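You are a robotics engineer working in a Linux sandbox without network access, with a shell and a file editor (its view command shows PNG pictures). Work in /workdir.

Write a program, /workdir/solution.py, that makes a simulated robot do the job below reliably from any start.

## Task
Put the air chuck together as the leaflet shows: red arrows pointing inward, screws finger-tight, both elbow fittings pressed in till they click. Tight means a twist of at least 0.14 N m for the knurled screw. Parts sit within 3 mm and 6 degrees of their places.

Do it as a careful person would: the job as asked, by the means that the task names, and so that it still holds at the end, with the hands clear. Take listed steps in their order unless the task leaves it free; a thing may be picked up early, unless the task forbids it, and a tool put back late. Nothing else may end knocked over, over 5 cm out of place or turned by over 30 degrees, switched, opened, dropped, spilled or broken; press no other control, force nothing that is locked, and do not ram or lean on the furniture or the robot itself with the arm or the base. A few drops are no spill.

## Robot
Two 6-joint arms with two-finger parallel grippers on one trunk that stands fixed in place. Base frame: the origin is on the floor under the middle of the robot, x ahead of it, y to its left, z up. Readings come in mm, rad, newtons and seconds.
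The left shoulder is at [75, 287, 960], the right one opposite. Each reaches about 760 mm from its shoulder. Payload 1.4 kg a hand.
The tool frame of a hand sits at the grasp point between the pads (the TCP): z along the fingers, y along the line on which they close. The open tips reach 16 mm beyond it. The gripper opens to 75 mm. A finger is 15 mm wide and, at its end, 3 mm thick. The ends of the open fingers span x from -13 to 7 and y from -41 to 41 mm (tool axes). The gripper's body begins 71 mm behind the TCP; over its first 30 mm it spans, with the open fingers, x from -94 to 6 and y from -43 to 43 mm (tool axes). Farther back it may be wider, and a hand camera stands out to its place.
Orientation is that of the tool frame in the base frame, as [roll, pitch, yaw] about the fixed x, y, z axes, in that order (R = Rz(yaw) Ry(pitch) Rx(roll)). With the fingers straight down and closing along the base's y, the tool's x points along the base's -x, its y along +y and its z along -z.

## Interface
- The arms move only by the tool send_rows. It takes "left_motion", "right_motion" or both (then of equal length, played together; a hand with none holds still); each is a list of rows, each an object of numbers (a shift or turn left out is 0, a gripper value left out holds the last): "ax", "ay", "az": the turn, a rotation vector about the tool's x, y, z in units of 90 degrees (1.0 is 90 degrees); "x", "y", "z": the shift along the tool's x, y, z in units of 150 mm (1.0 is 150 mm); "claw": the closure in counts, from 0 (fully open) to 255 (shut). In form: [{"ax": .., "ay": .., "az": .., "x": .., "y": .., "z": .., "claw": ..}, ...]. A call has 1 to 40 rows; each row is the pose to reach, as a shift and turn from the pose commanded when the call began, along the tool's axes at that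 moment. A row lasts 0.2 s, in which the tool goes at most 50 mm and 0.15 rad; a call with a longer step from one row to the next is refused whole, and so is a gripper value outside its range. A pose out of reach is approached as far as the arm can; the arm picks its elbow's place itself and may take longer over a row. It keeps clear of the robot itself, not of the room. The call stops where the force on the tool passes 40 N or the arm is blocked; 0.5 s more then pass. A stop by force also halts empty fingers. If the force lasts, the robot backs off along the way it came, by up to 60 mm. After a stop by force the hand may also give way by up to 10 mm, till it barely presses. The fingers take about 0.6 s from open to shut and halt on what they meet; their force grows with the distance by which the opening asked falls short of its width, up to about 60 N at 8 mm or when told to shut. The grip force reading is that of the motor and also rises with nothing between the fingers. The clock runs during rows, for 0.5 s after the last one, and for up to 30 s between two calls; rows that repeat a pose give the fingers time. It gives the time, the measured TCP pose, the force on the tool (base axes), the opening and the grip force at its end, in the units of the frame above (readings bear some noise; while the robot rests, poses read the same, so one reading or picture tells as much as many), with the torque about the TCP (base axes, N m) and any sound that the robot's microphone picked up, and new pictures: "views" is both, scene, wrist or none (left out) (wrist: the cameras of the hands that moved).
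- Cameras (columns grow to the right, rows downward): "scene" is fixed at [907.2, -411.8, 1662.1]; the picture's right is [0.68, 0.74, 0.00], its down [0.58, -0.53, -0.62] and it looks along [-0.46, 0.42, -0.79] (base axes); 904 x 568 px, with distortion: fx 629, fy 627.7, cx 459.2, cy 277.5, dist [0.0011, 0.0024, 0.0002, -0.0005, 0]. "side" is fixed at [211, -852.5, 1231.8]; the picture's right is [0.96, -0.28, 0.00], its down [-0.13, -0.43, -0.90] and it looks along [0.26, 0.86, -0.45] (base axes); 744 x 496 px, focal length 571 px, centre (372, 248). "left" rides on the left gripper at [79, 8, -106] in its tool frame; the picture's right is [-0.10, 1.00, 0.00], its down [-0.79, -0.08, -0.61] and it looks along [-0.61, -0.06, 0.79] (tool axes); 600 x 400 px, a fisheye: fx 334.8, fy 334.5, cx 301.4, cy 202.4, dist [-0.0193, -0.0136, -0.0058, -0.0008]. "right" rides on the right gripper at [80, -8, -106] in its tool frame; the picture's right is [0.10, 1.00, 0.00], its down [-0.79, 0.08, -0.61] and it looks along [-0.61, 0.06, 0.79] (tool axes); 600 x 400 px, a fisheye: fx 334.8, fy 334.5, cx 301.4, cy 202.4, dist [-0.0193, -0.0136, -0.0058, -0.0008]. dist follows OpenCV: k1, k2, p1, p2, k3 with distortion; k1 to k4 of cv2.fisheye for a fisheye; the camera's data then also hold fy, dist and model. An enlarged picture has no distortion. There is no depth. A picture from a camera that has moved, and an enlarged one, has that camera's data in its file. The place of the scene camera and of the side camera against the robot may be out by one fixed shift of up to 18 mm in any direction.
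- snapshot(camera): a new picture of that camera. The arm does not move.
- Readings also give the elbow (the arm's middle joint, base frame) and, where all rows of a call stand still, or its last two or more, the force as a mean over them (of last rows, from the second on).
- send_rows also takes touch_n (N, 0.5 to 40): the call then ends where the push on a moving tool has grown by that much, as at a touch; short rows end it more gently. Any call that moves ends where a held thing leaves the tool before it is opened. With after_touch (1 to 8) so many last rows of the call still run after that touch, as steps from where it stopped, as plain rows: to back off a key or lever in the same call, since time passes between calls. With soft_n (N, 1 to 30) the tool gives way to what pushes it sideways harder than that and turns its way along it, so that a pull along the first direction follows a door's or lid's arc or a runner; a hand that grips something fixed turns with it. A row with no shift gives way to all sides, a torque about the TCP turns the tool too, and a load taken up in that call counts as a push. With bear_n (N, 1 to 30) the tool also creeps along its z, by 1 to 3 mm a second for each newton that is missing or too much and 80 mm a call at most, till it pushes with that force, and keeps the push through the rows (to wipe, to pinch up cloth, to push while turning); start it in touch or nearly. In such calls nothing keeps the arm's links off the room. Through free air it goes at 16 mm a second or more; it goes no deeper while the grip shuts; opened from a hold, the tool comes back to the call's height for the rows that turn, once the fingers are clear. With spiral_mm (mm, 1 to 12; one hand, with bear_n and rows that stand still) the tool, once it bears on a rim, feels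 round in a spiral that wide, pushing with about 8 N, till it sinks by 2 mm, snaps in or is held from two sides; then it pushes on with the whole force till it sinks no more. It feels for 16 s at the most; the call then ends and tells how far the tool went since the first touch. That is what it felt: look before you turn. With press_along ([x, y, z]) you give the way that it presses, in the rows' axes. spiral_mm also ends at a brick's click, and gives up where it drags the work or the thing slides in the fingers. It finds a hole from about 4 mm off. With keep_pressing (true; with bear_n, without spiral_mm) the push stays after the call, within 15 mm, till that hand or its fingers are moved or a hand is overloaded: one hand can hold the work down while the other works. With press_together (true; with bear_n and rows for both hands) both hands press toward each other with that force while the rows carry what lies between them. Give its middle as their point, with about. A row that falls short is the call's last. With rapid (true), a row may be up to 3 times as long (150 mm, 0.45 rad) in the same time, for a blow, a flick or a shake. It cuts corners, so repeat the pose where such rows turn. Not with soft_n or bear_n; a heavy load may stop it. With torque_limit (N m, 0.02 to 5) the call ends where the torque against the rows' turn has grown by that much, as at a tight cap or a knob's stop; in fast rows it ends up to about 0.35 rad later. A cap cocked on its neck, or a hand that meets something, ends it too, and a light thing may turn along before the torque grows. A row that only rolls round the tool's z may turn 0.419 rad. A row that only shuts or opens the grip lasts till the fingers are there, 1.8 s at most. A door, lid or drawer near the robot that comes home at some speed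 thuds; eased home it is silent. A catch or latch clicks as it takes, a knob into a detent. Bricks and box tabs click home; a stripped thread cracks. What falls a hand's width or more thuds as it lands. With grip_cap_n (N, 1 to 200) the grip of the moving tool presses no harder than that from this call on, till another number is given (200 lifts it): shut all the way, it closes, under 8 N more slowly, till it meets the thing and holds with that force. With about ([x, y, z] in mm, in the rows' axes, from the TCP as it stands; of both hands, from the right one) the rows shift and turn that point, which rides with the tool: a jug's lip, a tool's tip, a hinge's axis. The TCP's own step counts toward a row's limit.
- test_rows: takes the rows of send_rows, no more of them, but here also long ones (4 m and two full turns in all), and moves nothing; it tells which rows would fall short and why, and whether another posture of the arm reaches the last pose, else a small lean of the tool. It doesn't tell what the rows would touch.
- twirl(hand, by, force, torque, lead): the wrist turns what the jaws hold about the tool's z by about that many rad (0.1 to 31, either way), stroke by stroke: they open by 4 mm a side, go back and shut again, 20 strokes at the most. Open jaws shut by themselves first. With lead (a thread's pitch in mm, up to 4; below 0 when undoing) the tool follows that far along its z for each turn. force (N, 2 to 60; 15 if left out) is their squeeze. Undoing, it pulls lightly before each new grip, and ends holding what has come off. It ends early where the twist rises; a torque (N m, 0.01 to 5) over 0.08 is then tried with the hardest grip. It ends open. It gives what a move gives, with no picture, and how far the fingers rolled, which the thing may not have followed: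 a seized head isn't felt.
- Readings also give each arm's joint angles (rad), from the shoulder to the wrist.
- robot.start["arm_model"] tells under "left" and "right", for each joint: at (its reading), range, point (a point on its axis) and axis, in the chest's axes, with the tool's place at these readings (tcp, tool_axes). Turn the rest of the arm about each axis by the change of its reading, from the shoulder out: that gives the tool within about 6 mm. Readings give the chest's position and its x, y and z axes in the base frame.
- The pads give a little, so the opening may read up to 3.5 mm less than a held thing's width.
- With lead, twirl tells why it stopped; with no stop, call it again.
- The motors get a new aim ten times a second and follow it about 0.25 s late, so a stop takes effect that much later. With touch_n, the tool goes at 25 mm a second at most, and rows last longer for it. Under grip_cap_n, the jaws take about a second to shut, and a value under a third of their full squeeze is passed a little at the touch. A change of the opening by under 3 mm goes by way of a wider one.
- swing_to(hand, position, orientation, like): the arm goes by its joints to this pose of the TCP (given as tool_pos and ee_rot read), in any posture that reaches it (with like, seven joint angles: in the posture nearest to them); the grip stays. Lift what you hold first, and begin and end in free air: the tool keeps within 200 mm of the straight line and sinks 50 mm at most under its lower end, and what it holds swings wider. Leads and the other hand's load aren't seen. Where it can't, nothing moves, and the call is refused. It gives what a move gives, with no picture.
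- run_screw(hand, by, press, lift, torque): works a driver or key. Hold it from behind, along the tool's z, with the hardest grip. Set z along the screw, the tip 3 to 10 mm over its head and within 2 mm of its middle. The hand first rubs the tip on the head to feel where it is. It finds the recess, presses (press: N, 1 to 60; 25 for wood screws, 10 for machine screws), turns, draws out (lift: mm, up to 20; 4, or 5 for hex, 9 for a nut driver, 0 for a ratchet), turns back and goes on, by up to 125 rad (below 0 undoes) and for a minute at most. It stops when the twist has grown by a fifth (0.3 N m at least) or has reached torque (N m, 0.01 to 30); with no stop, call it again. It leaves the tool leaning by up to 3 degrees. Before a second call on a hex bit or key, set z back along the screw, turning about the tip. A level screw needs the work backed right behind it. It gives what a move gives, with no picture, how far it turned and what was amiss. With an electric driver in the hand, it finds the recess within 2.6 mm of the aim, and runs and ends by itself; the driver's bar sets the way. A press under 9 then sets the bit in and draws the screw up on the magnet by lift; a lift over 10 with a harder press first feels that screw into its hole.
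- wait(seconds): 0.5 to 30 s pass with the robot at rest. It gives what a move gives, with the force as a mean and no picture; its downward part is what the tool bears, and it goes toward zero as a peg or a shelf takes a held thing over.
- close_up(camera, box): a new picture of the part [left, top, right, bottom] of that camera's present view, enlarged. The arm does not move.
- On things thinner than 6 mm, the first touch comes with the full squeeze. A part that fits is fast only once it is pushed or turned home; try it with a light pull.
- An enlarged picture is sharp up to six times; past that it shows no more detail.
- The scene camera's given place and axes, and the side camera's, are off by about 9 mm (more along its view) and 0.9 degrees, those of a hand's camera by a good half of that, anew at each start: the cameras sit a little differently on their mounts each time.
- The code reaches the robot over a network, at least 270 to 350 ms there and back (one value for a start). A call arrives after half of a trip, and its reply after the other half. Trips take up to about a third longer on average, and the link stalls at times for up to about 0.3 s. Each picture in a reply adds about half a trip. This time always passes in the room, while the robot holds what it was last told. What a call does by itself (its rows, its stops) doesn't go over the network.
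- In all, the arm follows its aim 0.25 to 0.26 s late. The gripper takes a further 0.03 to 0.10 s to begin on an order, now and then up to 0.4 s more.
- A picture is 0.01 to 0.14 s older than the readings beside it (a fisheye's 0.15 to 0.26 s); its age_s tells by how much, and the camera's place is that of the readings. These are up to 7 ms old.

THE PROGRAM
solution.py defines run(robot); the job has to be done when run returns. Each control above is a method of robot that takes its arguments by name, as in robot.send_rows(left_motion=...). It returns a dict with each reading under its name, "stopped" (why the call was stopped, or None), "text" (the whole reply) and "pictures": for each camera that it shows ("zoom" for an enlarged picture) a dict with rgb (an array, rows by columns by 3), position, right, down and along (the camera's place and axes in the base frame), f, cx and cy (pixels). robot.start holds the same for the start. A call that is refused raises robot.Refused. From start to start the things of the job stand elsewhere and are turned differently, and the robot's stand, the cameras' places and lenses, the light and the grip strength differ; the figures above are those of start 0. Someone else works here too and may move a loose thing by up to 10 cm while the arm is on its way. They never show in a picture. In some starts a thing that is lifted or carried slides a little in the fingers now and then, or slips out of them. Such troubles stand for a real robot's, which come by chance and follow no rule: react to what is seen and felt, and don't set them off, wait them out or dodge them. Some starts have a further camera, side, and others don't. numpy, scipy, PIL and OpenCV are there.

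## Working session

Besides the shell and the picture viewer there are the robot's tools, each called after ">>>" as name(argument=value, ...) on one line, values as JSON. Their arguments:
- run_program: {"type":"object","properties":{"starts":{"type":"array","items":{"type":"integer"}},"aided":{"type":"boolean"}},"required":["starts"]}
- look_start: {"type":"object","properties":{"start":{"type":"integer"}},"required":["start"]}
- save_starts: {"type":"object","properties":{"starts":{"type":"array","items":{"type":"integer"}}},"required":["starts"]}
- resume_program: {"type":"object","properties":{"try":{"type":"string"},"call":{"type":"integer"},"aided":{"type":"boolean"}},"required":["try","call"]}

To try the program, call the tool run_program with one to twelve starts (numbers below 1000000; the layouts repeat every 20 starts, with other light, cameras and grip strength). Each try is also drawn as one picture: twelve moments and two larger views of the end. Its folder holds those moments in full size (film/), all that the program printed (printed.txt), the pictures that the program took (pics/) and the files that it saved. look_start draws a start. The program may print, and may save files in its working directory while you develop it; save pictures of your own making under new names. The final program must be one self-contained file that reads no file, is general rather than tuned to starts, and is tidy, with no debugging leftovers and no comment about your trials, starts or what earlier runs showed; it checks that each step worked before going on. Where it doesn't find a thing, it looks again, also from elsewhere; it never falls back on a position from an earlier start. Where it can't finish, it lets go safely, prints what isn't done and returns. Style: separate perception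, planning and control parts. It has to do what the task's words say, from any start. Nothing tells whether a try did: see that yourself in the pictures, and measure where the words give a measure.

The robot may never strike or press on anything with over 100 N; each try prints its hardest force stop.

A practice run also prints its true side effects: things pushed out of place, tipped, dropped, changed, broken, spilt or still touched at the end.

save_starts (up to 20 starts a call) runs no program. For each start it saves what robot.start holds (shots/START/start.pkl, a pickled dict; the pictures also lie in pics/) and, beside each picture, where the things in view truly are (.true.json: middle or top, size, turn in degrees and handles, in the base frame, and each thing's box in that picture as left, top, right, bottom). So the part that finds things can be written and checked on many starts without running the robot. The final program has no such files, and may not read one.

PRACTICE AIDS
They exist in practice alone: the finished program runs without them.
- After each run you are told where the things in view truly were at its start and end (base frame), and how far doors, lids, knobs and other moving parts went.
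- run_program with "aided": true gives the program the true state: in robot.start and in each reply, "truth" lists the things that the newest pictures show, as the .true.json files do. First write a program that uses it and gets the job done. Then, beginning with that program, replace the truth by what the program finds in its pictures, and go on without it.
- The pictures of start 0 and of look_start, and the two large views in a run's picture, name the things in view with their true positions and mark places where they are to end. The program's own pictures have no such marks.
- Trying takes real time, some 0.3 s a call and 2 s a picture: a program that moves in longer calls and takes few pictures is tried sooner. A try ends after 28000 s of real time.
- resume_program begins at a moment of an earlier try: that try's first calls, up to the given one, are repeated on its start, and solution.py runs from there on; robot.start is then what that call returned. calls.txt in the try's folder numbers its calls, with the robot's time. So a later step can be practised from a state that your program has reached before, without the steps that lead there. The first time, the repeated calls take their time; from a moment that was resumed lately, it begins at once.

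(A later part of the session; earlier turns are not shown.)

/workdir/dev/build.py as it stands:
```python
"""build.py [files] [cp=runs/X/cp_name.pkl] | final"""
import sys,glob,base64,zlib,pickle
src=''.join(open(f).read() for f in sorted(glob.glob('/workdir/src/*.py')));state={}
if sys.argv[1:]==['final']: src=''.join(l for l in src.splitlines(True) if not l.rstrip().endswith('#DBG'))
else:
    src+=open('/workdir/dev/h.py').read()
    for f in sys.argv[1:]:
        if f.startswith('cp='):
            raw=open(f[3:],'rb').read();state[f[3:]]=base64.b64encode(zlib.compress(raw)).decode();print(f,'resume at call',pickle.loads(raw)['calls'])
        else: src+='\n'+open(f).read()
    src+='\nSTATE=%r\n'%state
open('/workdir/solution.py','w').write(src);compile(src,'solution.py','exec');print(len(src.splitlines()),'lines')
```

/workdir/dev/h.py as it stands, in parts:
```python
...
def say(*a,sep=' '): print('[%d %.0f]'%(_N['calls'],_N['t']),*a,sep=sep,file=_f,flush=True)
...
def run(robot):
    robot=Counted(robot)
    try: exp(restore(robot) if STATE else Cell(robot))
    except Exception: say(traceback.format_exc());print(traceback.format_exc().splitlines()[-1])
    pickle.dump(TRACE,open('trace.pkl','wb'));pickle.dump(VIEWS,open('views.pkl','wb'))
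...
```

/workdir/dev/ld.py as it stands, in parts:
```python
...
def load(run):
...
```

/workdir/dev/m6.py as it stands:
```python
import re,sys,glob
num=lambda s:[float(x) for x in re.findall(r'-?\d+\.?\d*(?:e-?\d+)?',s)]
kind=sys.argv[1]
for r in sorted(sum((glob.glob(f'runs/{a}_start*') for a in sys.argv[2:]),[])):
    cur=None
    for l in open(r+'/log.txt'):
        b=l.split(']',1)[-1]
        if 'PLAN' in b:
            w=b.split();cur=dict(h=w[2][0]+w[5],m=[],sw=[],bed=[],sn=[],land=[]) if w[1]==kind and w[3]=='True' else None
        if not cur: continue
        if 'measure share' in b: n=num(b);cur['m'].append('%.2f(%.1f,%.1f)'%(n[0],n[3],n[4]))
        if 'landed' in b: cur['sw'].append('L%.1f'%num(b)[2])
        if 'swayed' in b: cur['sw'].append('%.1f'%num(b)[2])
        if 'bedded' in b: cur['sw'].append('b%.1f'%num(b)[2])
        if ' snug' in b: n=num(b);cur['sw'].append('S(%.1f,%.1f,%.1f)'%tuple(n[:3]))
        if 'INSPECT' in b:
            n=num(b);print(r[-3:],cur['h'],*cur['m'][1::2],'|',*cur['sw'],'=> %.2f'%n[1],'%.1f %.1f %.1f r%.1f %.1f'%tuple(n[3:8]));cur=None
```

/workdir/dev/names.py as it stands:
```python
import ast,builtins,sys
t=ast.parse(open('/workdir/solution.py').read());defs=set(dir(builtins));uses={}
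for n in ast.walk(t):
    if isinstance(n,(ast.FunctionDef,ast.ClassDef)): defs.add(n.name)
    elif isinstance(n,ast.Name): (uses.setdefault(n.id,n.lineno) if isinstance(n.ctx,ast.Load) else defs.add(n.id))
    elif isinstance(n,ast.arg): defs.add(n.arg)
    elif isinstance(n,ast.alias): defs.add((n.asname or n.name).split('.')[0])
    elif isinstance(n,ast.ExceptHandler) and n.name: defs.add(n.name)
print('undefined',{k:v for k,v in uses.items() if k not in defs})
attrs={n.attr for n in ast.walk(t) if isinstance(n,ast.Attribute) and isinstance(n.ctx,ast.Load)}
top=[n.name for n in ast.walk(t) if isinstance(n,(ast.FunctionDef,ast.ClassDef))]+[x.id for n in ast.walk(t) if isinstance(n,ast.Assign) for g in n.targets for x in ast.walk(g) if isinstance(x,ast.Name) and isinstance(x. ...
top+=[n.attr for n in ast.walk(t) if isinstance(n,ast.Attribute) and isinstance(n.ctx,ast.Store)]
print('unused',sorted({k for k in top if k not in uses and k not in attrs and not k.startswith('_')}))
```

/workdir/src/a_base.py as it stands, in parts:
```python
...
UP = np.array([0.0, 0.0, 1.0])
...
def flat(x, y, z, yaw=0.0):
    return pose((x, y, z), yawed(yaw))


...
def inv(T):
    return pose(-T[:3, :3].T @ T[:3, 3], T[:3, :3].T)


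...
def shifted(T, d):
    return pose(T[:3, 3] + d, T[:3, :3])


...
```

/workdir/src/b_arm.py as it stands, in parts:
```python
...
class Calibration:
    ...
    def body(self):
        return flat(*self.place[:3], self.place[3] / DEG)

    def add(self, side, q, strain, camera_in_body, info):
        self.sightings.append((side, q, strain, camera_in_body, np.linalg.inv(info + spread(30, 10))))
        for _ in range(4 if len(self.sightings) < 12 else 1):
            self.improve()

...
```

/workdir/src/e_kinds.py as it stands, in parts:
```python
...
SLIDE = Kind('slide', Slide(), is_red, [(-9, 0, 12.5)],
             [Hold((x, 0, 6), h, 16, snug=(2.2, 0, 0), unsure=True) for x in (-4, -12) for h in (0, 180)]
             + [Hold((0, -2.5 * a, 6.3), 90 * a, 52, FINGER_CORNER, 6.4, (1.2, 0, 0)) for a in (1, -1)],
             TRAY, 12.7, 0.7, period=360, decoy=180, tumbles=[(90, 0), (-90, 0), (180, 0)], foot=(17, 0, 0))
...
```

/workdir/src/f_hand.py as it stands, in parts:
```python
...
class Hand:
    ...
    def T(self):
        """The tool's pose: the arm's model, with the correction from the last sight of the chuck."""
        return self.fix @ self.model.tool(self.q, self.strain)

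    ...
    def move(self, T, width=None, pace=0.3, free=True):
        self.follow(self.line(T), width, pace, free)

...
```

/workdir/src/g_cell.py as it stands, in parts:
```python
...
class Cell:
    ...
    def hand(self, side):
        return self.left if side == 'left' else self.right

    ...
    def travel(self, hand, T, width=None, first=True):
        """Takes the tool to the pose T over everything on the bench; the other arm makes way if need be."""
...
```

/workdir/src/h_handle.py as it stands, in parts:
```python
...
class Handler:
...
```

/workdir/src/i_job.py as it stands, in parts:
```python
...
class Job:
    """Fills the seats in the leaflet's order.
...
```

```bash
cd /workdir; python dev/m6.py block 030 034 | awk '{k=$1; c[k]++; if (c[k]==2 || NF>14) print}' | cut -c1-170; echo; python dev/m6.py ring 028 030 032 034 | cut -c1-200
```

```text
183 r40 0.79(0.1,0.1) | L-2.5 -4.8 b-0.0 => 0.92 -0.1 -0.5 0.1 r-1.5 0.6
184 r40 0.80(-0.0,0.0) | L3.7 -4.2 b0.3 => 0.88 -0.3 -0.8 -0.0 r-1.8 0.2
185 r40 0.80(0.3,0.1) | L0.5 -5.0 b-0.5 => 0.90 0.1 -0.3 0.1 r-1.6 0.2
186 r40 0.79(0.0,0.5) 0.78(-1.1,-0.3) | L3.3 -0.0 0.6 -0.2 L-0.1 -5.0 b-0.3 => 0.89 -0.4 -0.1 0.0 r-1.3 0.2
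186 r28 0.95(-0.1,0.1) 0.91(-0.1,-0.1) | L-0.5 -1.2 -1.3 -1.5 L0.3 -5.3 b-0.3 => 0.89 -0.1 0.4 0.0 r0.6 0.5
187 r40 0.83(0.1,0.0) | L1.8 -4.2 b0.5 => 0.89 -0.3 -0.3 0.1 r-1.4 0.6
187 r32 0.84(-0.1,-0.1) 0.88(-0.2,0.2) | L0.8 -0.1 0.2 0.2 L3.1 -5.1 b0.0 => 0.90 -0.0 0.2 -0.2 r1.1 0.8
188 r40 0.85(0.2,-0.1) | L4.3 -4.9 b-0.2 => 0.90 -0.2 -0.2 0.1 r-1.4 -0.0
188 r28 0.86(-0.2,0.2) | L1.2 -0.9 -3.8 b-0.2 => 0.85 -0.0 0.3 -0.1 r-0.3 -0.5
188 r28 0.97(-0.2,0.1) 0.92(-0.1,0.1) | L0.6 -1.4 -1.4 -1.5 L0.7 -4.7 b0.2 => 0.83 -0.6 0.4 0.1 r1.1 1.8
189 r44 0.85(-0.1,-0.1) 0.87(-0.1,-0.2) | L0.4 -0.9 -0.5 -1.2 L0.3 -5.3 b-0.5 => 0.82 0.2 -0.4 0.0 r-0.7 -1.0
189 r40 0.84(0.1,0.2) | L4.2 -4.6 b0.1 => 0.86 -0.2 -0.3 0.0 r-0.8 0.8
189 r28 0.88(-0.1,-0.0) 0.89(-0.1,-0.0) 0.86(0.0,-0.0) | L1.7 0.5 0.1 -0.1 L2.5 -0.8 -0.5 -0.9 L-1.0 -5.0 b0.1 => 0.86 -0.6 -0.1 -0.3 r0.3 1.5
196 r40 0.83(-0.0,0.1) | L2.2 -4.7 b0.4 => 0.86 -0.5 -1.0 0.1 r-2.2 0.7
197 r40 0.83(0.1,-0.1) | L-2.6 -5.4 b-0.8 => 0.93 0.1 -0.5 -0.1 r-0.1 0.5
198 r40 0.79(-0.2,0.1) | L0.5 -3.8 b0.8 => 0.87 0.1 -0.2 0.2 r-2.2 0.1
198 r28 0.83(0.2,-0.1) 0.87(0.1,-0.2) | L2.1 -0.6 -0.6 -0.8 L0.4 -5.2 b-0.3 => 0.84 0.5 0.5 -0.1 r2.3 -0.7
199 l44 0.86(0.1,-0.1) 0.90(-0.0,-0.1) | L0.9 -1.1 -1.6 -1.1 L1.2 -5.0 b-0.4 => 0.80 0.1 0.6 0.2 r1.6 0.7
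199 r44 0.79(-0.0,0.1) | L-0.1 -4.1 b0.2 => 0.88 0.0 -0.4 0.0 r-1.4 0.1
500 r40 0.81(-0.2,0.0) | L2.0 -5.6 b0.0 => 0.88 -0.1 -0.8 0.0 r-2.0 0.3
501 r40 0.85(0.2,-0.1) | L6.3 -0.5 -0.6 -4.9 b-0.2 => 0.87 0.1 -0.2 0.2 r-1.5 0.0
501 r32 0.89(0.1,-0.1) | L5.5 -0.5 -2.4 b-0.4 => 0.84 0.1 1.0 0.1 r2.6 -0.5
501 r28 0.91(-0.1,-0.1) | L-0.1 -1.1 -1.0 -1.0 -5.3 b-0.4 => 0.85 -0.4 0.7 -0.1 r1.5 1.6
503 r40 0.79(0.0,0.0) | L-1.7 -4.7 b-0.0 => 0.86 -0.3 -0.5 0.2 r-2.1 0.1
504 r40 0.83(-0.1,-0.3) | L-2.4 -4.7 b0.1 => 0.86 -0.4 -1.1 0.0 r-2.7 0.8
504 r32 0.86(0.1,-0.1) | L0.2 0.5 -3.8 b0.5 => 0.78 -0.1 1.1 0.2 r3.7 0.3
505 r40 0.85(0.0,0.1) | L2.0 -3.7 b0.9 => 0.78 0.0 -0.8 0.1 r-2.2 0.3
506 r40 0.78(0.7,-0.2) | L1.2 -1.8 -4.5 b0.3 => 0.88 -0.2 -0.6 0.0 r-1.8 0.4
507 r48 0.79(-0.1,0.2) 0.80(-0.4,0.1) | L0.8 -0.1 0.1 -0.1 -0.1 L2.7 -4.4 b0.8 => 0.81 0.0 -0.1 -0.0 r0.5 -0.7
507 r40 0.89(0.1,0.1) | L0.3 -0.7 -5.5 b-0.3 => 0.87 -0.1 -0.7 -0.0 r-1.6 0.8
508 r40 0.81(-0.2,0.1) | L0.1 -6.3 b-1.3 => 0.86 0.1 -0.7 0.2 r-2.1 0.3
510 r40 0.83(-0.1,0.0) | L0.8 -5.0 b-0.1 => 0.78 -0.2 -0.3 0.1 r-1.6 0.4
510 r32 0.83(-0.1,-0.1) 0.86(-0.4,-0.1) | L2.6 -1.2 -1.1 -1.3 -1.5 L-4.9 -5.0 b0.2 => 0.81 -0.7 -0.1 -0.5 r-0.2 0.6
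512 r40 0.83(0.3,0.2) | L-3.9 -4.2 b0.8 => 0.90 -0.0 -0.5 0.0 r-1.3 0.3
516 r40 0.82(0.0,0.1) | L1.8 -5.6 b-0.3 => 0.92 -0.3 -0.6 -0.0 r-1.6 0.5
516 r28 0.87(-0.1,0.0) | L2.3 -0.1 -4.9 b0.5 => 0.88 0.5 -0.3 -0.1 r-1.6 -0.5

150 l36 0.90(0.1,-0.3) | L0.1 -6.5 b-1.5 S(0.7,1.4,-1.3) => 0.94 0.2 0.5 -0.3 r0.2 -0.1
151 l36 0.91(0.1,-0.3) | L1.3 -4.0 b-2.3 S(-0.2,1.0,-4.0) => 0.98 -0.4 0.3 -0.3 r0.1 -0.1
152 l36 0.94(0.0,-0.2) | L-1.9 -6.8 b-1.4 S(0.2,1.4,-1.8) => 1.00 0.1 0.5 -0.2 r0.1 -0.2
153 l32 0.90(0.1,-0.2) | L-0.4 -7.3 b-1.8 S(-0.1,1.3,-2.1) => 0.94 0.2 0.5 -0.3 r0.2 -0.1
154 l36 0.91(0.1,-0.3) | L-0.2 -8.4 b-4.5 S(-0.5,1.6,-4.6) => 0.96 -0.4 0.5 -0.3 r0.1 -0.1
155 l32 0.87(0.0,-0.2) | L-2.8 -7.7 b-2.6 S(1.6,1.8,-2.8) => 0.98 0.4 0.2 -0.3 r0.0 -0.2
157 l32 0.88(0.0,-0.2) | L-2.3 -7.5 b-2.0 S(0.1,1.0,-2.2) => 0.91 -0.2 0.7 -0.4 r0.3 0.0
158 l32 0.89(0.2,-0.1) | L0.3 -7.1 b-3.2 S(-0.8,0.3,-3.1) => 0.96 -0.1 0.2 -0.2 r0.1 -0.2
159 l32 0.85(0.1,-0.2) | L0.7 -7.5 b-1.9 S(0.3,1.3,-2.4) => 0.96 0.3 0.5 -0.3 r0.2 -0.1
160 l32 0.89(-0.0,-0.2) | L-0.4 -7.3 b-2.2 S(-0.1,0.9,-2.1) => 0.95 0.1 0.3 -0.3 r0.2 -0.0
161 l36 0.89(0.1,-0.1) | L-0.6 -4.9 b-2.8 S(-0.7,1.3,-3.8) => 0.98 0.1 0.5 -0.3 r0.0 -0.1
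183 l36 0.94(0.1,0.0) | L-0.4 -6.6 b-2.4 S(0.0,1.2,-2.6) => 0.57 -0.1 0.4 -0.5 r-0.1 -0.1
184 l32 0.88(0.1,-0.1) | L-0.7 -6.6 b-1.2 S(-0.1,1.3,-3.5) => 0.92 -0.0 0.5 -0.3 r0.1 -0.1
185 l32 0.91(0.1,-0.2) | L-0.3 -8.4 b-2.7 S(-0.1,1.2,-3.0) => 0.94 0.5 0.1 -0.2 r0.2 -0.1
186 l36 0.90(0.0,-0.4) | L1.2 -6.0 b-1.2 S(0.0,1.1,-1.4) => 0.97 0.2 0.5 -0.3 r0.1 -0.1
187 l32 0.89(0.1,-0.1) | L2.2 -6.0 b-0.0 S(0.5,1.6,-0.8) => 0.96 0.1 0.4 -0.3 r0.1 -0.1
188 l36 0.89(-0.1,-0.1) | L0.2 -5.7 b-2.2 S(-0.3,1.1,-2.5) => 0.94 0.1 0.5 -0.3 r0.2 -0.1
189 l32 0.83(-0.0,-0.1) | L-1.1 -6.8 b-1.5 S(-0.6,0.8,-1.7) => 0.91 -0.3 0.5 -0.2 r0.0 -0.2
196 l40 0.87(-0.0,-0.2) | L0.7 -6.3 b-0.7 S(0.1,-0.5,-1.4) S(0.4,-0.1,-1.5) S(0.6,0.3,-1.6) => 0.94 0.4 0.2 -0.3 r0.1 -0.1
197 l32 0.95(0.0,-0.1) | L-0.6 -7.1 b-2.2 S(-0.7,1.5,-4.0) => 0.96 -0.3 0.5 -0.3 r0.1 -0.2
198 l32 0.87(0.1,-0.2) | L-0.2 -6.1 b-2.2 S(0.4,1.7,-2.9) => 0.96 0.3 0.2 -0.2 r0.1 -0.1
199 l32 0.88(0.1,-0.3) | L0.8 -7.3 b-2.3 S(-0.3,1.0,-2.5) => 0.96 -0.6 0.4 -0.3 r0.1 -0.0
200 l32 0.91(0.1,-0.2) | L-3.5 -7.5 b-1.4 S(0.3,1.3,-2.0) => 0.97 -0.1 0.5 -0.2 r0.1 -0.2
201 l36 0.88(0.0,-0.4) | L-4.7 -8.2 b-2.7 S(-0.4,0.8,-4.5) => 0.92 -0.2 0.2 -0.3 r0.0 -0.1
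202 l32 0.88(0.1,-0.1) | L-0.1 -7.5 b-1.7 S(-1.0,0.2,-1.8) => 0.98 0.2 0.3 -0.2 r0.1 -0.2
203 l36 0.88(0.0,-0.1) | L-2.9 -7.8 b-1.7 S(0.8,0.3,-1.8) => 0.91 0.1 0.5 -0.3 r0.1 -0.1
205 l32 0.88(0.1,0.1) | L-1.8 -8.8 b-3.8 S(-0.0,2.5,-4.3) => 0.93 0.1 0.7 -0.3 r0.2 -0.1
207 l32 0.89(0.0,-0.0) | L-1.5 -7.4 b-1.9 S(0.9,1.2,-1.9) => 0.94 0.4 0.1 -0.2 r0.1 -0.2
209 l32 0.87(0.1,-0.0) | L-1.3 -7.4 b-2.1 S(-0.6,1.2,-3.3) => 0.93 -0.2 0.5 -0.3 r0.1 -0.2
211 l32 0.86(0.1,-0.2) | L-1.0 -7.6 b-2.6 S(0.3,1.5,-2.4) => 0.96 0.2 0.5 -0.2 r0.2 -0.1
213 l32 0.87(0.1,-0.1) | L-0.5 -6.8 b-2.5 S(0.2,1.3,-3.9) => 0.97 0.5 -0.1 -0.3 r0.0 -0.2
500 l32 0.85(0.2,-0.3) | L-0.8 -9.6 b-5.6 S(-1.5,1.0,-6.1) => 0.98 -0.2 -0.0 -0.2 r0.1 0.0
501 l36 0.88(-0.1,-0.1) | L-0.9 -7.8 b-2.1 S(0.4,1.4,-2.3) => 0.94 0.3 0.2 -0.2 r0.1 -0.2
503 l36 0.91(-0.1,-0.0) | L0.2 -7.4 b-3.7 S(0.3,1.1,-4.6) => 0.86 0.0 1.4 3.1 r-2.6 -0.3
503 r36 0.77(0.0,1.2) | L1.8 -5.0 b-3.5 S(-0.8,-6.2,-6.4) => 0.83 -1.5 -4.6 3.3 r4.1 -1.3
503 l48 0.89(-0.1,1.2) | L0.9 -5.6 b0.0 S(0.1,1.4,-1.1) => 0.81 0.0 1.2 2.9 r-2.3 -0.4
503 r48 0.78(0.2,0.4) | L-2.3 -6.8 b-2.6 S(-2.3,-2.0,-3.2) => 0.77 -1.9 -0.1 3.0 r1.1 -3.2
503 l52 0.91(-0.2,-0.3) | L-0.8 -6.0 b-1.6 S(-0.3,0.5,-1.8) => 0.84 0.0 0.3 -0.2 r0.0 -0.1
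504 l32 0.87(0.1,-0.1) | L-1.8 -8.0 b-2.4 S(-0.0,0.5,-2.4) => 0.90 0.3 -0.0 -0.2 r0.1 -0.1
505 l32 0.85(-0.1,-0.1) | L-0.5 -7.8 b-2.3 S(-0.9,2.0,-5.0) => 0.97 -0.0 -0.1 -0.2 r0.0 -0.1
506 l48 0.88(-0.0,-0.1) | L1.0 -6.4 b-2.3 S(-0.3,1.7,-3.6) => 0.95 -0.2 0.6 -0.3 r0.1 -0.1
507 l32 0.86(0.2,0.0) | L-0.5 -7.5 b-3.8 S(-0.2,2.4,-4.2) => 0.89 -0.2 0.5 -0.3 r0.1 -0.2
508 l36 0.88(-0.0,-0.1) | L-3.6 -7.8 b-2.1 S(-0.1,2.0,-2.4) => 0.97 0.2 0.6 -0.3 r0.2 -0.0
510 l36 0.83(-0.1,-0.3) | L1.0 -6.1 b-1.7 S(-0.1,0.6,-1.9) => 0.95 0.2 -0.0 -0.2 r0.2 0.1
512 l40 0.90(-0.0,-0.2) | L-1.3 -6.6 b-2.1 S(-0.5,1.6,-2.9) => 0.99 -0.3 -0.1 -0.3 r0.1 -0.1
516 l40 0.91(-0.1,-0.1) | L-1.2 -9.3 b-4.2 S(-1.0,0.8,-4.2) => 0.92 -0.1 0.6 -0.4 r0.1 -0.1
```

```bash
cd /workdir; grep -n "SEAT cover" runs/034_start500/log.txt; awk '/SEAT cover/{p=1} /SEAT screw/{exit} p' runs/034_start500/log.txt | grep -v "path gap\|follow\|nudge" | cut -c1-150 | tail -42;  awk '/SEAT ring/{p=1} /SEAT cover/{exit} p' runs/034_start503/log.txt | grep "PLAN\|shot.*inspect\|gripped\|INSPECT" | cut -c1-150 | head -40
```

```text
550:[308 909] === SEAT cover [0. 0. 0.] 
[314 939]  gripped 52.9
[317 954]  watch from [516.24 111.31 910.32] -75.0 44.29999999999998
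[319 959]   register right share 0.76 245 corr [-0.44 -0.03 -0.01] [0.18 0.03 0.19]
[320 959]   register left share 0.67 392 corr [-0.48 -1.14  1.81] [ 0.01 -0.22 -0.04]
[320 959]  measure share 0.84 1232 change [-0.39  0.6  -2.53 -2.14  0.97  0.28]
[320 959]    shot 78 measure
[320 959]    shot 79 measure
[321 965]  approach off [-1.28 -0.63] turn [-0.06 -0.65  0.05] height -3.9
[322 966] ANCHOR right [-0.14 -0.05  0.08  0.09  0.03 -0.04]
[324 970]  approach off [-1.63  0.36] turn [-0.02 -0.41  0.06] height -0.5
[326 974]  approach off [-0.85 -0.8 ] turn [-0.07 -0.29 -0.08] height 3.0
[327 974]   register right share 0.91 148 corr [-0.46 -0.49 -0.1 ] [-0.01 -0.04 -0.  ]
[328 974]   register left share 0.79 281 corr [0.21 0.15 0.11] [0.01 0.01 0.34]
[328 974]  measure share 0.83 1250 change [-0.01  0.15 -0.48 -0.25 -0.52  0.21]
[328 974]    shot 80 measure
[328 974]    shot 81 measure
[328 974]   trim off [-0.51 -0.54]
[329 979]   trim off [1.6  0.55]
[330 981]   trim off [ 0.86 -0.42]
[331 983]   trim off [-0.06 -0.98]
[333 987]  landed [-1.19  0.18 -1.62] [-0.6  0.1  0.3]
[334 991]  swayed [-1.07  0.85 -7.29] [-0.98  0.49  0.56]
[335 995]  bedded [-0.59  0.59  0.35] [-0.94  0.95  0.53]
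[340 1003]   register right share 0.69 114 corr [-0.15  0.94 -2.31] [-0.02 -0.55  0.26]
[341 1003]   register left share 0.80 177 corr [ 0.41 -0.13  1.49] [ 0.08 -0.18 -0.04]
[341 1003]  INSPECT cover 2 share 0.52 1486 [ 0.2  -0.89 -0.53  0.09  0.01  0.14]
[341 1003]    shot 82 inspect
[341 1003]    shot 83 inspect
[341 1003] FAILURE the cover is not seen at its seat 
[342 1011]  watch from [457.21  -4.23 903.93] -0.0 24.299999999999983
[344 1018] seek cover [556.35   6.64 806.8 ] 70 0.80/0.69 [557.   6. 808.] [-0.  0.  1.]
[344 1018]    shot 84 seek
[344 1018]  watch from [545.9   71.53 869.76] -90.0 44.29999999999998
[346 1039]  confirm 0.82/0.78 736 [556.5    6.81 805.66] [ 0. -0.  1.] moved [-0.26  0.92 -2.57]
[346 1039]    shot 85 confirm
[347 1039]   register left share 0.74 192 corr [ 0.4  -0.22  0.95] [ 0.05 -0.11  0.18]
[348 1056]  watch from [520.06  -2.17 882.69] 29.999999999999996 24.299999999999983
[350 1061]   register right share 0.80 222 corr [-0.08  1.01 -0.79] [0.09 0.14 0.16]
[350 1061]  INSPECT cover 2 share 0.82 1565 [ 0.02  0.05 -0.03  0.18  0.09  0.06]
[350 1061]    shot 86 inspect
[350 1061]    shot 87 inspect
[350 1061] CHECKPOINT n8 real 1825 cpu 254
[270 772] PLAN ring left True tilt 36 hd 40 -2 [-3.  73.5  1. ] 5 spare 7.0 7.0 up [ 0. -0.  1.] [ 0. -0.  1.]
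[276 800]  gripped 3.7
[297 848]  INSPECT ring 2 share 0.86 322 [ 0.01  1.35  3.07 -2.61 -0.26 -0.  ]
[297 848]    shot 69 inspect
[297 848]    shot 70 inspect
[298 852] PLAN ring right True tilt 36 hd -2 -2 [ -3.  -73.5   1. ] 5 spare 7.0 7.0 up [-0.  0.  1.] [ 0. -0.  1.]
[308 889]  gripped 3.6
[334 951]  INSPECT ring 2 share 0.83 413 [-1.51 -4.58  3.31  4.08 -1.33  0.  ]
[334 951]    shot 78 inspect
[334 951]    shot 79 inspect
[334 951] PLAN ring left True tilt 48 hd -2 -2 [-3.  73.5  1. ] 5 spare 5.5 7.0 up [-0.  -0.1  1. ] [-0.  0.  1.]
[347 994]  gripped 4.6
[371 1050]  INSPECT ring 2 share 0.81 393 [ 0.02  1.2   2.87 -2.28 -0.41 -0.  ]
[371 1050]    shot 88 inspect
[371 1050]    shot 89 inspect
[371 1050] PLAN ring right True tilt 48 hd -2 -2 [ -3.  -73.5   1. ] 5 spare 7.0 7.0 up [-0.  0.  1.] [-0.  0.  1.]
[377 1083]  gripped 4.0
[400 1138]  INSPECT ring 2 share 0.77 414 [-1.85 -0.09  3.03  1.11 -3.16  0.  ]
[400 1138]    shot 95 inspect
[400 1138]    shot 96 inspect
[400 1138] PLAN ring left True tilt 52 hd -62 -2 [-3.  73.5  1. ] 5 spare 5.5 7.0 up [-0.1 -0.   1. ] [-0. -0.  1.]
[410 1181]  gripped 3.7
[431 1227]  INSPECT ring 2 share 0.84 290 [ 0.02  0.31 -0.23  0.03 -0.13 -0.  ]
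[431 1227]    shot 102 inspect
[431 1227]    shot 103 inspect
[433 1227]  INSPECT slide 2 share 0.95 265 [ 0.17 -0.09  0.   -0.68 -0.9   0.71]
[433 1227]    shot 104 inspect
[433 1227]    shot 105 inspect
[437 1244]  INSPECT slide 2 share 0.98 269 [-0.39  0.53 -0.08  1.36 -0.77  0.12]
[437 1244]    shot 106 inspect
[437 1244]    shot 107 inspect
```

```bash
cd /workdir; cat > dev/x17.py <<'E'
LIMIT=3600
_insert=Handler.insert;_DONE=set()
def _bad_insert(self,hand,seat,hold):
    key=seat[1,3]>self.cell.body[1,3]
    if hand.load.kind is not SLIDE or key in _DONE: return _insert(self,hand,seat,hold)
    _DONE.add(key);r=np.random.default_rng(_N['calls']);d=(r.uniform(2,10),r.uniform(-4,4),12.7+2)
    say('FORCED LEAN',d);T=seat@flat(*d)
    self.cell.travel(hand,shifted(T,UP*14)@inv(hand.load.T));hand.move(T@inv(hand.load.T),pace=0.2,free=False)
Handler.insert=_bad_insert
def exp(cell):
    J=Job(cell);J.stages=J.stages[:3];J.stages[2]=J.stages[2][:2];J.run()
E
python dev/build.py dev/x17.py; python dev/names.py
```

```text
2761 lines
undefined {}
unused ['job_of', 'which']
```

>>> run_program(starts=[522,525,529,533,536,537])

```text
start 522: the program ran to its end; ended at 1982 s after 802 calls; force stops 0; side effects: chuck slide is still touched; picture: runs/035_start522/film.png
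truly, at the start (base frame, mm): green spring middle [413.0, 449.0, 768.0], turned -86.0 degrees; green spring middle [416.0, 394.0, 768.0], turned -86.0 degrees; green spring middle [420.0, 339.0, 768.0], turned -86.0 degrees; bronze piston middle [640.0, 416.0, 748.0], turned -84.0 degrees; wedge slide middle [448.0, 281.0, 764.0], turned 8.0 degrees; wedge slide middle [451.0, 229.0, 764.0], turned 0.0 degrees; red seal ring middle [624.0, 209.0, 757.0], turned -103.0 degrees; chuck cover middle [633.0, -264.0, 759.0], turned -79.0 degrees; locating block middle [424.0, -179.0, 769.0], turned -6.0 degrees; locating block middle [416.0, -222.0, 769.0], turned -12.0 degrees; locating block middle [409.0, -265.0, 769.0], turned -6.0 degrees; locating block middle [402.0, -309.0, 770.0], turned -12.0 degrees; knurled screw middle [476.0, -203.0, 761.0], turned -99.0 degrees; knurled screw middle [465.0, -272.0, 761.0], turned -99.0 degrees; knurled screw middle [453.0, -341.0, 761.0], turned -99.0 degrees; knurled screw middle [442.0, -410.0, 761.0], turned -99.0 degrees
truly, at the end (base frame, mm): green spring middle [550.0, -24.0, 762.0], turned -171.0 degrees; green spring middle [551.0, 24.0, 762.0], turned 0.0 degrees; green spring middle [593.0, -1.0, 762.0], turned -48.0 degrees; bronze piston middle [566.0, -1.0, 781.0], turned -84.0 degrees; wedge slide middle [565.0, 42.0, 807.0], turned 89.0 degrees; wedge slide middle [563.0, 25.0, 795.0], turned 63.0 degrees; red seal ring middle [624.0, 209.0, 757.0], turned -103.0 degrees; chuck cover middle [633.0, -264.0, 759.0], turned -79.0 degrees; locating block middle [424.0, -179.0, 769.0], turned -6.0 degrees; locating block middle [416.0, -222.0, 769.0], turned -12.0 degrees; locating block middle [409.0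, -265.0, 769.0], turned -6.0 degrees; locating block middle [402.0, -309.0, 770.0], turned -12.0 degrees; knurled screw middle [476.0, -203.0, 761.0], turned -99.0 degrees; knurled screw middle [465.0, -272.0, 761.0], turned -99.0 degrees; knurled screw middle [453.0, -341.0, 761.0], turned -99.0 degrees; knurled screw middle [442.0, -410.0, 761.0], turned -99.0 degrees
RuntimeError: real time is up

start 525: the program ran to its end; ended at 1064 s after 304 calls; force stops 0; side effects: none; picture: runs/035_start525/film.png
truly, at the start (base frame, mm): green spring middle [386.0, 424.0, 768.0], turned -90.0 degrees; green spring middle [385.0, 369.0, 768.0], turned -90.0 degrees; green spring middle [385.0, 314.0, 768.0], turned -90.0 degrees; bronze piston middle [553.0, 417.0, 748.0], turned -127.0 degrees; wedge slide middle [409.0, 254.0, 764.0], turned 4.0 degrees; wedge slide middle [409.0, 202.0, 764.0], turned -4.0 degrees; red seal ring middle [609.0, 217.0, 757.0], turned -98.0 degrees; chuck cover middle [604.0, -233.0, 759.0], turned -85.0 degrees; locating block middle [393.0, -174.0, 769.0], turned 4.0 degrees; locating block middle [394.0, -218.0, 769.0], turned -2.0 degrees; locating block middle [395.0, -262.0, 769.0], turned 4.0 degrees; locating block middle [396.0, -306.0, 770.0], turned -2.0 degrees; knurled screw middle [449.0, -188.0, 761.0], turned -89.0 degrees; knurled screw middle [451.0, -258.0, 761.0], turned -89.0 degrees; knurled screw middle [452.0, -328.0, 761.0], turned -89.0 degrees; knurled screw middle [454.0, -398.0, 761.0], turned -89.0 degrees
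truly, at the end (base frame, mm): green spring middle [552.0, -25.0, 762.0], turned -136.0 degrees; green spring middle [552.0, 24.0, 762.0], turned 18.0 degrees; green spring middle [593.0, 0.0, 762.0], turned -32.0 degrees; bronze piston middle [565.0, 0.0, 781.0], turned -137.0 degrees; wedge slide middle [565.0, 42.0, 796.0], turned 91.0 degrees; wedge slide middle [579.0, 30.0, 784.0], turned 156.0 degrees; red seal ring middle [609.0, 217.0, 757.0], turned -98.0 degrees; chuck cover middle [604.0, -233.0, 759.0], turned -85.0 degrees; locating block middle [393.0, -174.0, 769.0], turned 4.0 degrees; locating block middle [394.0, -218.0, 769.0], turned -2.0 degrees; locating block middle [395.0, -262.0, 769.0], turned 4.0 degrees; locating block middle [396.0, -306.0, 770.0], turned -2.0 degrees; knurled screw middle [449.0, -188.0, 761.0], turned -89.0 degrees; knurled screw middle [451.0, -258.0, 761.0], turned -89.0 degrees; knurled screw middle [452.0, -328.0, 761.0], turned -89.0 degrees; knurled screw middle [454.0, -398.0, 761.0], turned -89.0 degrees
Stopped: no loose slide is found.
Not fitted: slide.

start 529: the program ran to its end; ended at 1874 s after 790 calls; force stops 0; side effects: chuck slide is still touched; picture: runs/035_start529/film.png
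truly, at the start (base frame, mm): green spring middle [403.0, 388.0, 768.0], turned -83.0 degrees; green spring middle [409.0, 334.0, 768.0], turned -83.0 degrees; green spring middle [416.0, 279.0, 768.0], turned -83.0 degrees; bronze piston middle [587.0, 417.0, 748.0], turned -94.0 degrees; wedge slide middle [447.0, 222.0, 764.0], turned 11.0 degrees; wedge slide middle [453.0, 170.0, 764.0], turned 3.0 degrees; red seal ring middle [653.0, 227.0, 757.0], turned -83.0 degrees; chuck cover middle [651.0, -244.0, 759.0], turned -78.0 degrees; locating block middle [397.0, -166.0, 769.0], turned 9.0 degrees; locating block middle [402.0, -209.0, 769.0], turned 3.0 degrees; locating block middle [406.0, -253.0, 769.0], turned 9.0 degrees; locating block middle [411.0, -297.0, 770.0], turned 3.0 degrees; knurled screw middle [454.0, -175.0, 761.0], turned -84.0 degrees; knurled screw middle [462.0, -244.0, 761.0], turned -84.0 degrees; knurled screw middle [469.0, -314.0, 761.0], turned -84.0 degrees; knurled screw middle [476.0, -384.0, 761.0], turned -84.0 degrees
truly, at the end (base frame, mm): green spring middle [550.0, -25.0, 762.0], turned -120.0 degrees; green spring middle [550.0, 24.0, 762.0], turned 6.0 degrees; green spring middle [592.0, 0.0, 762.0], turned -153.0 degrees; bronze piston middle [565.0, -1.0, 781.0], turned -102.0 degrees; wedge slide middle [575.0, 18.0, 815.0], turned 86.0 degrees; wedge slide middle [566.0, 50.0, 800.0], turned 102.0 degrees; red seal ring middle [653.0, 227.0, 757.0], turned -83.0 degrees; chuck cover middle [651.0, -244.0, 759.0], turned -78.0 degrees; locating block middle [397.0, -166.0, 769.0], turned 9.0 degrees; locating block middle [402.0, -209.0, 769.0], turned 3.0 degrees; locating block middle [406.0, -253.0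, 769.0], turned 9.0 degrees; locating block middle [411.0, -297.0, 770.0], turned 3.0 degrees; knurled screw middle [454.0, -175.0, 761.0], turned -84.0 degrees; knurled screw middle [462.0, -244.0, 761.0], turned -84.0 degrees; knurled screw middle [469.0, -314.0, 761.0], turned -84.0 degrees; knurled screw middle [476.0, -384.0, 761.0], turned -84.0 degrees
RuntimeError: real time is up

start 533: the program ran to its end; ended at 1127 s after 343 calls; force stops 0; side effects: none; picture: runs/035_start533/film.png
truly, at the start (base frame, mm): green spring middle [420.0, 415.0, 768.0], turned -96.0 degrees; green spring middle [414.0, 361.0, 768.0], turned -96.0 degrees; green spring middle [408.0, 306.0, 768.0], turned -96.0 degrees; bronze piston middle [628.0, 386.0, 748.0], turned -69.0 degrees; wedge slide middle [425.0, 244.0, 764.0], turned -2.0 degrees; wedge slide middle [419.0, 192.0, 764.0], turned -10.0 degrees; red seal ring middle [628.0, 216.0, 757.0], turned -87.0 degrees; chuck cover middle [627.0, -221.0, 759.0], turned -78.0 degrees; locating block middle [383.0, -182.0, 769.0], turned 9.0 degrees; locating block middle [387.0, -226.0, 769.0], turned 3.0 degrees; locating block middle [392.0, -269.0, 769.0], turned 9.0 degrees; locating block middle [396.0, -313.0, 770.0], turned 3.0 degrees; knurled screw middle [440.0, -191.0, 761.0], turned -84.0 degrees; knurled screw middle [447.0, -261.0, 761.0], turned -84.0 degrees; knurled screw middle [454.0, -330.0, 761.0], turned -84.0 degrees; knurled screw middle [461.0, -400.0, 761.0], turned -84.0 degrees
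truly, at the end (base frame, mm): green spring middle [550.0, -24.0, 762.0], turned 180.0 degrees; green spring middle [550.0, 24.0, 762.0], turned -28.0 degrees; green spring middle [593.0, -1.0, 762.0], turned -49.0 degrees; bronze piston middle [566.0, -1.0, 781.0], turned -77.0 degrees; wedge slide middle [565.0, 42.0, 796.0], turned 90.0 degrees; wedge slide middle [550.0, 26.0, 784.0], turned 32.0 degrees; red seal ring middle [628.0, 216.0, 757.0], turned -87.0 degrees; chuck cover middle [627.0, -221.0, 759.0], turned -78.0 degrees; locating block middle [383.0, -182.0, 769.0], turned 9.0 degrees; locating block middle [387.0, -226.0, 769.0], turned 3.0 degrees; locating block middle [392.0, -269.0, 769.0], turned 9.0 degrees; locating block middle [396.0, -313.0, 770.0], turned 3.0 degrees; knurled screw middle [440.0, -191.0, 761.0], turned -84.0 degrees; knurled screw middle [447.0, -261.0, 761.0], turned -84.0 degrees; knurled screw middle [454.0, -330.0, 761.0], turned -84.0 degrees; knurled screw middle [461.0, -400.0, 761.0], turned -84.0 degrees
Stopped: no loose slide is found.
Not fitted: slide.

start 536: the program ran to its end; ended at 1174 s after 363 calls; force stops 0; side effects: none; picture: runs/035_start536/film.png
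truly, at the start (base frame, mm): green spring middle [428.0, 410.0, 768.0], turned -96.0 degrees; green spring middle [422.0, 356.0, 768.0], turned -96.0 degrees; green spring middle [416.0, 301.0, 768.0], turned -96.0 degrees; bronze piston middle [644.0, 387.0, 748.0], turned -65.0 degrees; wedge slide middle [434.0, 239.0, 764.0], turned -2.0 degrees; wedge slide middle [428.0, 187.0, 764.0], turned -10.0 degrees; red seal ring middle [628.0, 203.0, 757.0], turned -92.0 degrees; chuck cover middle [651.0, -253.0, 759.0], turned -70.0 degrees; locating block middle [426.0, -200.0, 769.0], turned 1.0 degrees; locating block middle [424.0, -244.0, 769.0], turned -5.0 degrees; locating block middle [423.0, -288.0, 769.0], turned 1.0 degrees; locating block middle [422.0, -332.0, 770.0], turned -5.0 degrees; knurled screw middle [481.0, -216.0, 761.0], turned -92.0 degrees; knurled screw middle [479.0, -286.0, 761.0], turned -92.0 degrees; knurled screw middle [477.0, -356.0, 761.0], turned -92.0 degrees; knurled screw middle [475.0, -426.0, 761.0], turned -92.0 degrees
truly, at the end (base frame, mm): green spring middle [551.0, -24.0, 762.0], turned 180.0 degrees; green spring middle [550.0, 23.0, 762.0], turned -19.0 degrees; green spring middle [594.0, 0.0, 762.0], turned -180.0 degrees; bronze piston middle [566.0, 0.0, 781.0], turned -80.0 degrees; wedge slide middle [566.0, -46.0, 801.0], turned -95.0 degrees; wedge slide middle [565.0, 40.0, 795.0], turned 90.0 degrees; red seal ring middle [628.0, 203.0, 757.0], turned -92.0 degrees; chuck cover middle [651.0, -253.0, 759.0], turned -70.0 degrees; locating block middle [426.0, -200.0, 769.0], turned 1.0 degrees; locating block middle [424.0, -244.0, 769.0], turned -5.0 degrees; locating block middle [423.0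, -288.0, 769.0], turned 1.0 degrees; locating block middle [422.0, -332.0, 770.0], turned -5.0 degrees; knurled screw middle [481.0, -216.0, 761.0], turned -92.0 degrees; knurled screw middle [479.0, -286.0, 761.0], turned -92.0 degrees; knurled screw middle [477.0, -356.0, 761.0], turned -92.0 degrees; knurled screw middle [475.0, -426.0, 761.0], turned -92.0 degrees
Stopped: no loose slide is found.
Not fitted: slide.

start 537: the program ran to its end; ended at 1765 s after 725 calls; force stops 0; side effects: chuck slide is still touched; picture: runs/035_start537/film.png
truly, at the start (base frame, mm): green spring middle [401.0, 432.0, 768.0], turned -92.0 degrees; green spring middle [399.0, 377.0, 768.0], turned -92.0 degrees; green spring middle [397.0, 322.0, 768.0], turned -92.0 degrees; bronze piston middle [660.0, 390.0, 748.0], turned -59.0 degrees; wedge slide middle [419.0, 261.0, 764.0], turned 2.0 degrees; wedge slide middle [417.0, 209.0, 764.0], turned -6.0 degrees; red seal ring middle [616.0, 214.0, 757.0], turned -90.0 degrees; chuck cover middle [644.0, -252.0, 759.0], turned -70.0 degrees; locating block middle [431.0, -216.0, 769.0], turned 0.0 degrees; locating block middle [428.0, -260.0, 769.0], turned -6.0 degrees; locating block middle [426.0, -304.0, 769.0], turned 0.0 degrees; locating block middle [423.0, -348.0, 770.0], turned -6.0 degrees; knurled screw middle [486.0, -234.0, 761.0], turned -93.0 degrees; knurled screw middle [482.0, -304.0, 761.0], turned -93.0 degrees; knurled screw middle [478.0, -374.0, 761.0], turned -93.0 degrees; knurled screw middle [473.0, -444.0, 761.0], turned -93.0 degrees
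truly, at the end (base frame, mm): green spring middle [550.0, -24.0, 762.0], turned -151.0 degrees; green spring middle [550.0, 24.0, 762.0], turned -28.0 degrees; green spring middle [593.0, 0.0, 762.0], turned -46.0 degrees; bronze piston middle [565.0, -1.0, 781.0], turned -74.0 degrees; wedge slide middle [574.0, 39.0, 817.0], turned 90.0 degrees; wedge slide middle [565.0, 46.0, 799.0], turned 108.0 degrees; red seal ring middle [624.0, 227.0, 757.0], turned -95.0 degrees; chuck cover middle [644.0, -252.0, 759.0], turned -70.0 degrees; locating block middle [431.0, -216.0, 769.0], turned 0.0 degrees; locating block middle [428.0, -260.0, 769.0], turned -6.0 degrees; locating block middle [426.0, -304.0, 769.0], turned 0.0 degrees; locating block middle [423.0, -348.0, 770.0], turned -6.0 degrees; knurled screw middle [486.0, -234.0, 761.0], turned -93.0 degrees; knurled screw middle [482.0, -304.0, 761.0], turned -93.0 degrees; knurled screw middle [478.0, -374.0, 761.0], turned -93.0 degrees; knurled screw middle [473.0, -444.0, 761.0], turned -93.0 degrees
RuntimeError: real time is up
```

```bash
cd /workdir; for r in runs/035_start*; do echo "== $r"; awk '/FORCED LEAN/{p=1} p' $r/log.txt | grep "FORCED\|INSPECT\|shot.*inspect\|seek slide\|confirm [0-9-]\|FAILURE\|PLAN" | cut -c1-150 | head -14; done
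```

```text
== runs/035_start522
[202 529] FORCED LEAN (4.770299999389938, -0.4507527362047279, 14.7)
[210 551]  INSPECT slide 2 share 0.36 223 [ 10.44   0.24   0.11  -2.3  -34.83  -2.87]
[210 551]    shot 44 inspect
[210 551]    shot 45 inspect
[210 551] FAILURE the slide is not seen at its seat 
[212 560] seek slide [555.86  42.96 796.76] 70 1.07/0.98 [560.  47. 800.] [-0.69 -0.14  0.71]
[214 579]  confirm 0.94/0.86 146 [556.02  44.08 798.07] [-0.7  -0.2   0.69] moved [-3.75 -2.69 -1.55]
[214 579] FAILURE no grip takes the slide to its seat 
[216 587] seek slide [555.78  45.61 799.65] 70 0.61/0.51 [551.   4. 781.] [-0.26 -0.13 -0.96]
[218 604]  confirm 0.59/0.42 6 [567.78  11.83 761.76] [-0.31 -0.16 -0.94] moved [ 16.35   7.88 -18.8 ]
[221 616] seek slide [555.78  45.61 799.65] 120 0.70/0.53 [613. 111. 747.] [ 0.13 -0.02 -0.99] 0.64/0.54 [614. 113. 746.] [ 0.02 -0.   -1.  ]
[223 634]  confirm 0.31/0.16 123 [603.34  98.4  763.  ] [ 0.08 -0.01 -1.  ] moved [ -9.83 -12.38  15.58]
[226 647] seek slide [555.78  45.61 799.65] 120
[229 670] seek slide [555.78  45.61 799.65] 170 0.80/0.49 [394. 202. 762.] [-0.99 -0.08  0.09] 0.77/0.49 [561. 142. 763.] [-0.2  -0.16  0.97] 0.66/0.5
== runs/035_start525
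[181 491] FORCED LEAN (8.289834118814394, 0.7127220815124451, 14.7)
[189 514]  INSPECT slide 2 share 0.26 182 [ 10.42   0.47   0.42  -3.54 -33.71  -2.12]
[189 514]    shot 39 inspect
[189 514]    shot 40 inspect
[189 514] FAILURE the slide is not seen at its seat 
[191 522] seek slide [556.73  48.73 796.26] 70
[194 543] seek slide [556.73  48.73 796.26] 120 0.75/0.73 [621. -48. 755.] [ 0.34 -0.94 -0.01]
[196 559]  confirm 0.17/0.11 56 [628.09 -44.62 743.82] [ 0.38 -0.93 -0.01] moved [  7.59   3.52 -11.53]
[199 572] seek slide [556.73  48.73 796.26] 120
[202 599] seek slide [556.73  48.73 796.26] 170 0.77/0.61 [488.  70. 756.] [ 0.96 -0.27 -0.02] 0.77/0.61 [488.  70. 756.] [ 0.96 -0.27 -0.02] 0.61/0.5
[204 625]  confirm 0.32/0.24 78 [491.58  75.5  751.89] [ 0.94 -0.35 -0.01] moved [ 3.24  5.68 -3.68]
[204 625] PLAN slide left True tilt 44 hd -86 1 [0.  2.5 6.3] 52 spare 7.0 7.0 up [0. 0. 1.] [0. 0. 1.]
[250 731]  INSPECT slide 2 share 0.96 275 [ 0.53 -0.27  0.96 -0.38 -0.44  1.39]
[250 731]    shot 58 inspect
== runs/035_start529
[183 482] FORCED LEAN (9.6115722599807, 3.2210549691715205, 14.7)
[191 504]  INSPECT slide 2 share 0.40 179 [  7.54  -0.23   0.57  10.2  -29.25   4.  ]
[191 504]    shot 42 inspect
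[191 504]    shot 43 inspect
[191 504] FAILURE the slide is not seen at its seat 
[193 512] seek slide [557.64  49.56 796.01] 70
[196 530] seek slide [557.64  49.56 796.01] 120 0.73/0.72 [619. -50. 756.] [ 0.24 -0.97  0.  ] 0.73/0.72 [619. -50. 756.] [ 0.24 -0.97  0.  ]
[198 545]  confirm 0.75/0.05 7 [633.26 -48.89 740.39] [ 0.14 -0.99 -0.03] moved [ 14.18   0.97 -15.13]
[201 558] seek slide [557.64  49.56 796.01] 120 0.80/0.63 [664. 128. 744.] [ 0.16  0.1  -0.98]
[203 574]  confirm 0.16/0.11 112 [644.12 114.79 751.9 ] [ 0.15  0.12 -0.98] moved [-20.04 -13.32   8.37]
[206 586] seek slide [557.64  49.56 796.01] 170 0.81/0.78 [608. 159. 754.] [ 0.02 -0.02 -1.  ]
[208 607]  confirm 0.14/0.08 120 [603.61 148.54 757.66] [-0.02 -0.04 -1.  ] moved [ -4.64 -10.22   3.55]
[208 607] PLAN slide left True tilt 32 hd -78 1 [0.  2.5 6.3] 52 spare 7.0 7.0 up [-0.  0.  1.] [-0.  0.  1.]
[310 835] FAILURE the slide does not go in 
== runs/035_start533
[195 504] FORCED LEAN (2.2748031080960676, -3.326071388712035, 14.7)
[203 527]  INSPECT slide 2 share 0.35 275 [  6.28  -0.16   1.84  -7.52 -22.2   -2.64]
[203 527]    shot 43 inspect
[203 527]    shot 44 inspect
[203 527] FAILURE the slide is not seen at its seat 
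[205 536] seek slide [563.65  53.84 794.9 ] 70 0.90/0.64 [568.  54. 792.] [-0.36  0.31  0.88]
[207 550]  confirm 0.51/0.50 47 [584.31  55.5  778.71] [-0.36  0.32  0.88] moved [ 16.51   1.4  -13.09]
[210 563] seek slide [563.65  53.84 794.9 ] 120
[213 589] seek slide [563.65  53.84 794.9 ] 120 0.68/0.57 [558. -21. 786.] [-0.26  0.96 -0.02] 0.68/0.57 [558. -21. 786.] [-0.26  0.96 -0.02]
[215 610]  confirm 0.78/-0.00 6 [581.1  -19.33 768.78] [-0.29  0.96 -0.02] moved [ 23.51   2.08 -16.9 ]
[218 623] seek slide [563.65  53.84 794.9 ] 170 0.63/0.55 [568. 189. 745.] [-0.03  0.01  1.  ] 0.69/0.56 [567. 188. 746.] [-0.12  0.25  0.96]
[220 645]  confirm 0.36/0.20 155 [560.93 180.01 751.16] [0.05 0.05 1.  ] moved [-7.15 -9.09  6.39]
[220 645] PLAN slide left True tilt 44 hd -92 1 [0.  2.5 6.3] 52 spare 7.0 7.0 up [-0.  0.  1.] [-0.  0.  1.]
[272 764]  INSPECT slide 2 share 0.91 275 [-4.27  0.1   0.96 -0.75 -0.25  0.24]
== runs/035_start536
[207 522] FORCED LEAN (4.2100528033572795, -0.041410758616689414, 14.7)
[215 544]  INSPECT slide 2 share 0.87 195 [  9.46  -1.3   -0.01  -1.75 -34.72   1.07]
[215 544]    shot 44 inspect
[215 544]    shot 45 inspect
[215 544] FAILURE the slide is not in its place 
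[215 544] PLAN slide right False tilt 16 hd 87 90 [-12.   0.   6.] 16 spare 4.0 7.0 up [-0.1 -0.6  0.8] [ 0. -0.  1.]
[233 594] PLAN slide left True tilt 48 hd -0 -4 [0.  2.5 6.3] 52 spare 7.0 7.0 up [0. 0. 1.] [-0. -0.  1.]
[265 661]  INSPECT slide 2 share 0.95 272 [-1.28 -0.03 -0.06 -0.31 -0.94  0.04]
[265 661]    shot 55 inspect
[265 661]    shot 56 inspect
[265 661] PLAN slide left False tilt 4 hd 84 -0 [ 0.  -2.5  6.3] 52 spare 7.0 7.0 up [-0. -0.  1.] [-0. -0.  1.]
[267 674] FAILURE the slide is not where it was 
[270 683] PLAN slide left True tilt 48 hd 78 -4 [ 0.  -2.5  6.3] 52 spare 7.0 7.0 up [-0.  0.  1.] [-0. -0.  1.]
[280 707] FORCED LEAN (9.980463922747361, 1.8249084567234535, 14.7)
== runs/035_start537
[197 508] FORCED LEAN (9.476529106377374, 2.2834207896816254, 14.7)
[205 530]  INSPECT slide 2 share 0.35 250 [  5.    -1.76  -1.17  -0.68 -33.89   3.49]
[205 530]    shot 44 inspect
[205 530]    shot 45 inspect
[205 530] FAILURE the slide is not seen at its seat 
[207 538] seek slide [558.17  34.37 796.95] 70
[210 556] seek slide [558.17  34.37 796.95] 120
[213 582] seek slide [558.17  34.37 796.95] 120 0.81/0.63 [648. -40. 798.] [-0.14  0.99  0.09] 0.70/0.69 [663. 146. 755.] [ 0.57 -0.82 -0.03] 0.70/0.6
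[215 603]  confirm -0.17/0.07 137 [624.01 -49.44 807.13] [-0.05  1.   -0.04] moved [-24.18  -9.14   9.26]
[218 615] seek slide [558.17  34.37 796.95] 170 0.71/0.62 [594. 129. 744.] [ 0.02 -0.01 -1.  ]
[220 638]  confirm 0.18/0.06 110 [593.41 126.62 744.96] [-0.03  0.05 -1.  ] moved [-0.35 -2.29  0.85]
[220 638] PLAN slide left True tilt 44 hd -90 -1 [0.  2.5 6.3] 52 spare 7.0 7.0 up [0. 0. 1.] [0. 0. 1.]
[322 866] FAILURE the slide does not go in 
[414 1070] FAILURE the slide does not go in 
```

```bash
cd /workdir; grep "shot.*inspect" runs/035_start536/log.txt | tail -2; dev/T 4 330 035_start522:44,45 035_start525:39,40 035_start529:42,43 035_start533:43,44 035_start537:44,45 035_start536:$(grep "shot.*inspect" runs/035_start536/log.txt | tail -2 | awk '{print $4}' | paste -sd,)
```

```text
[289 733]    shot 62 inspect
[289 733]    shot 63 inspect
```

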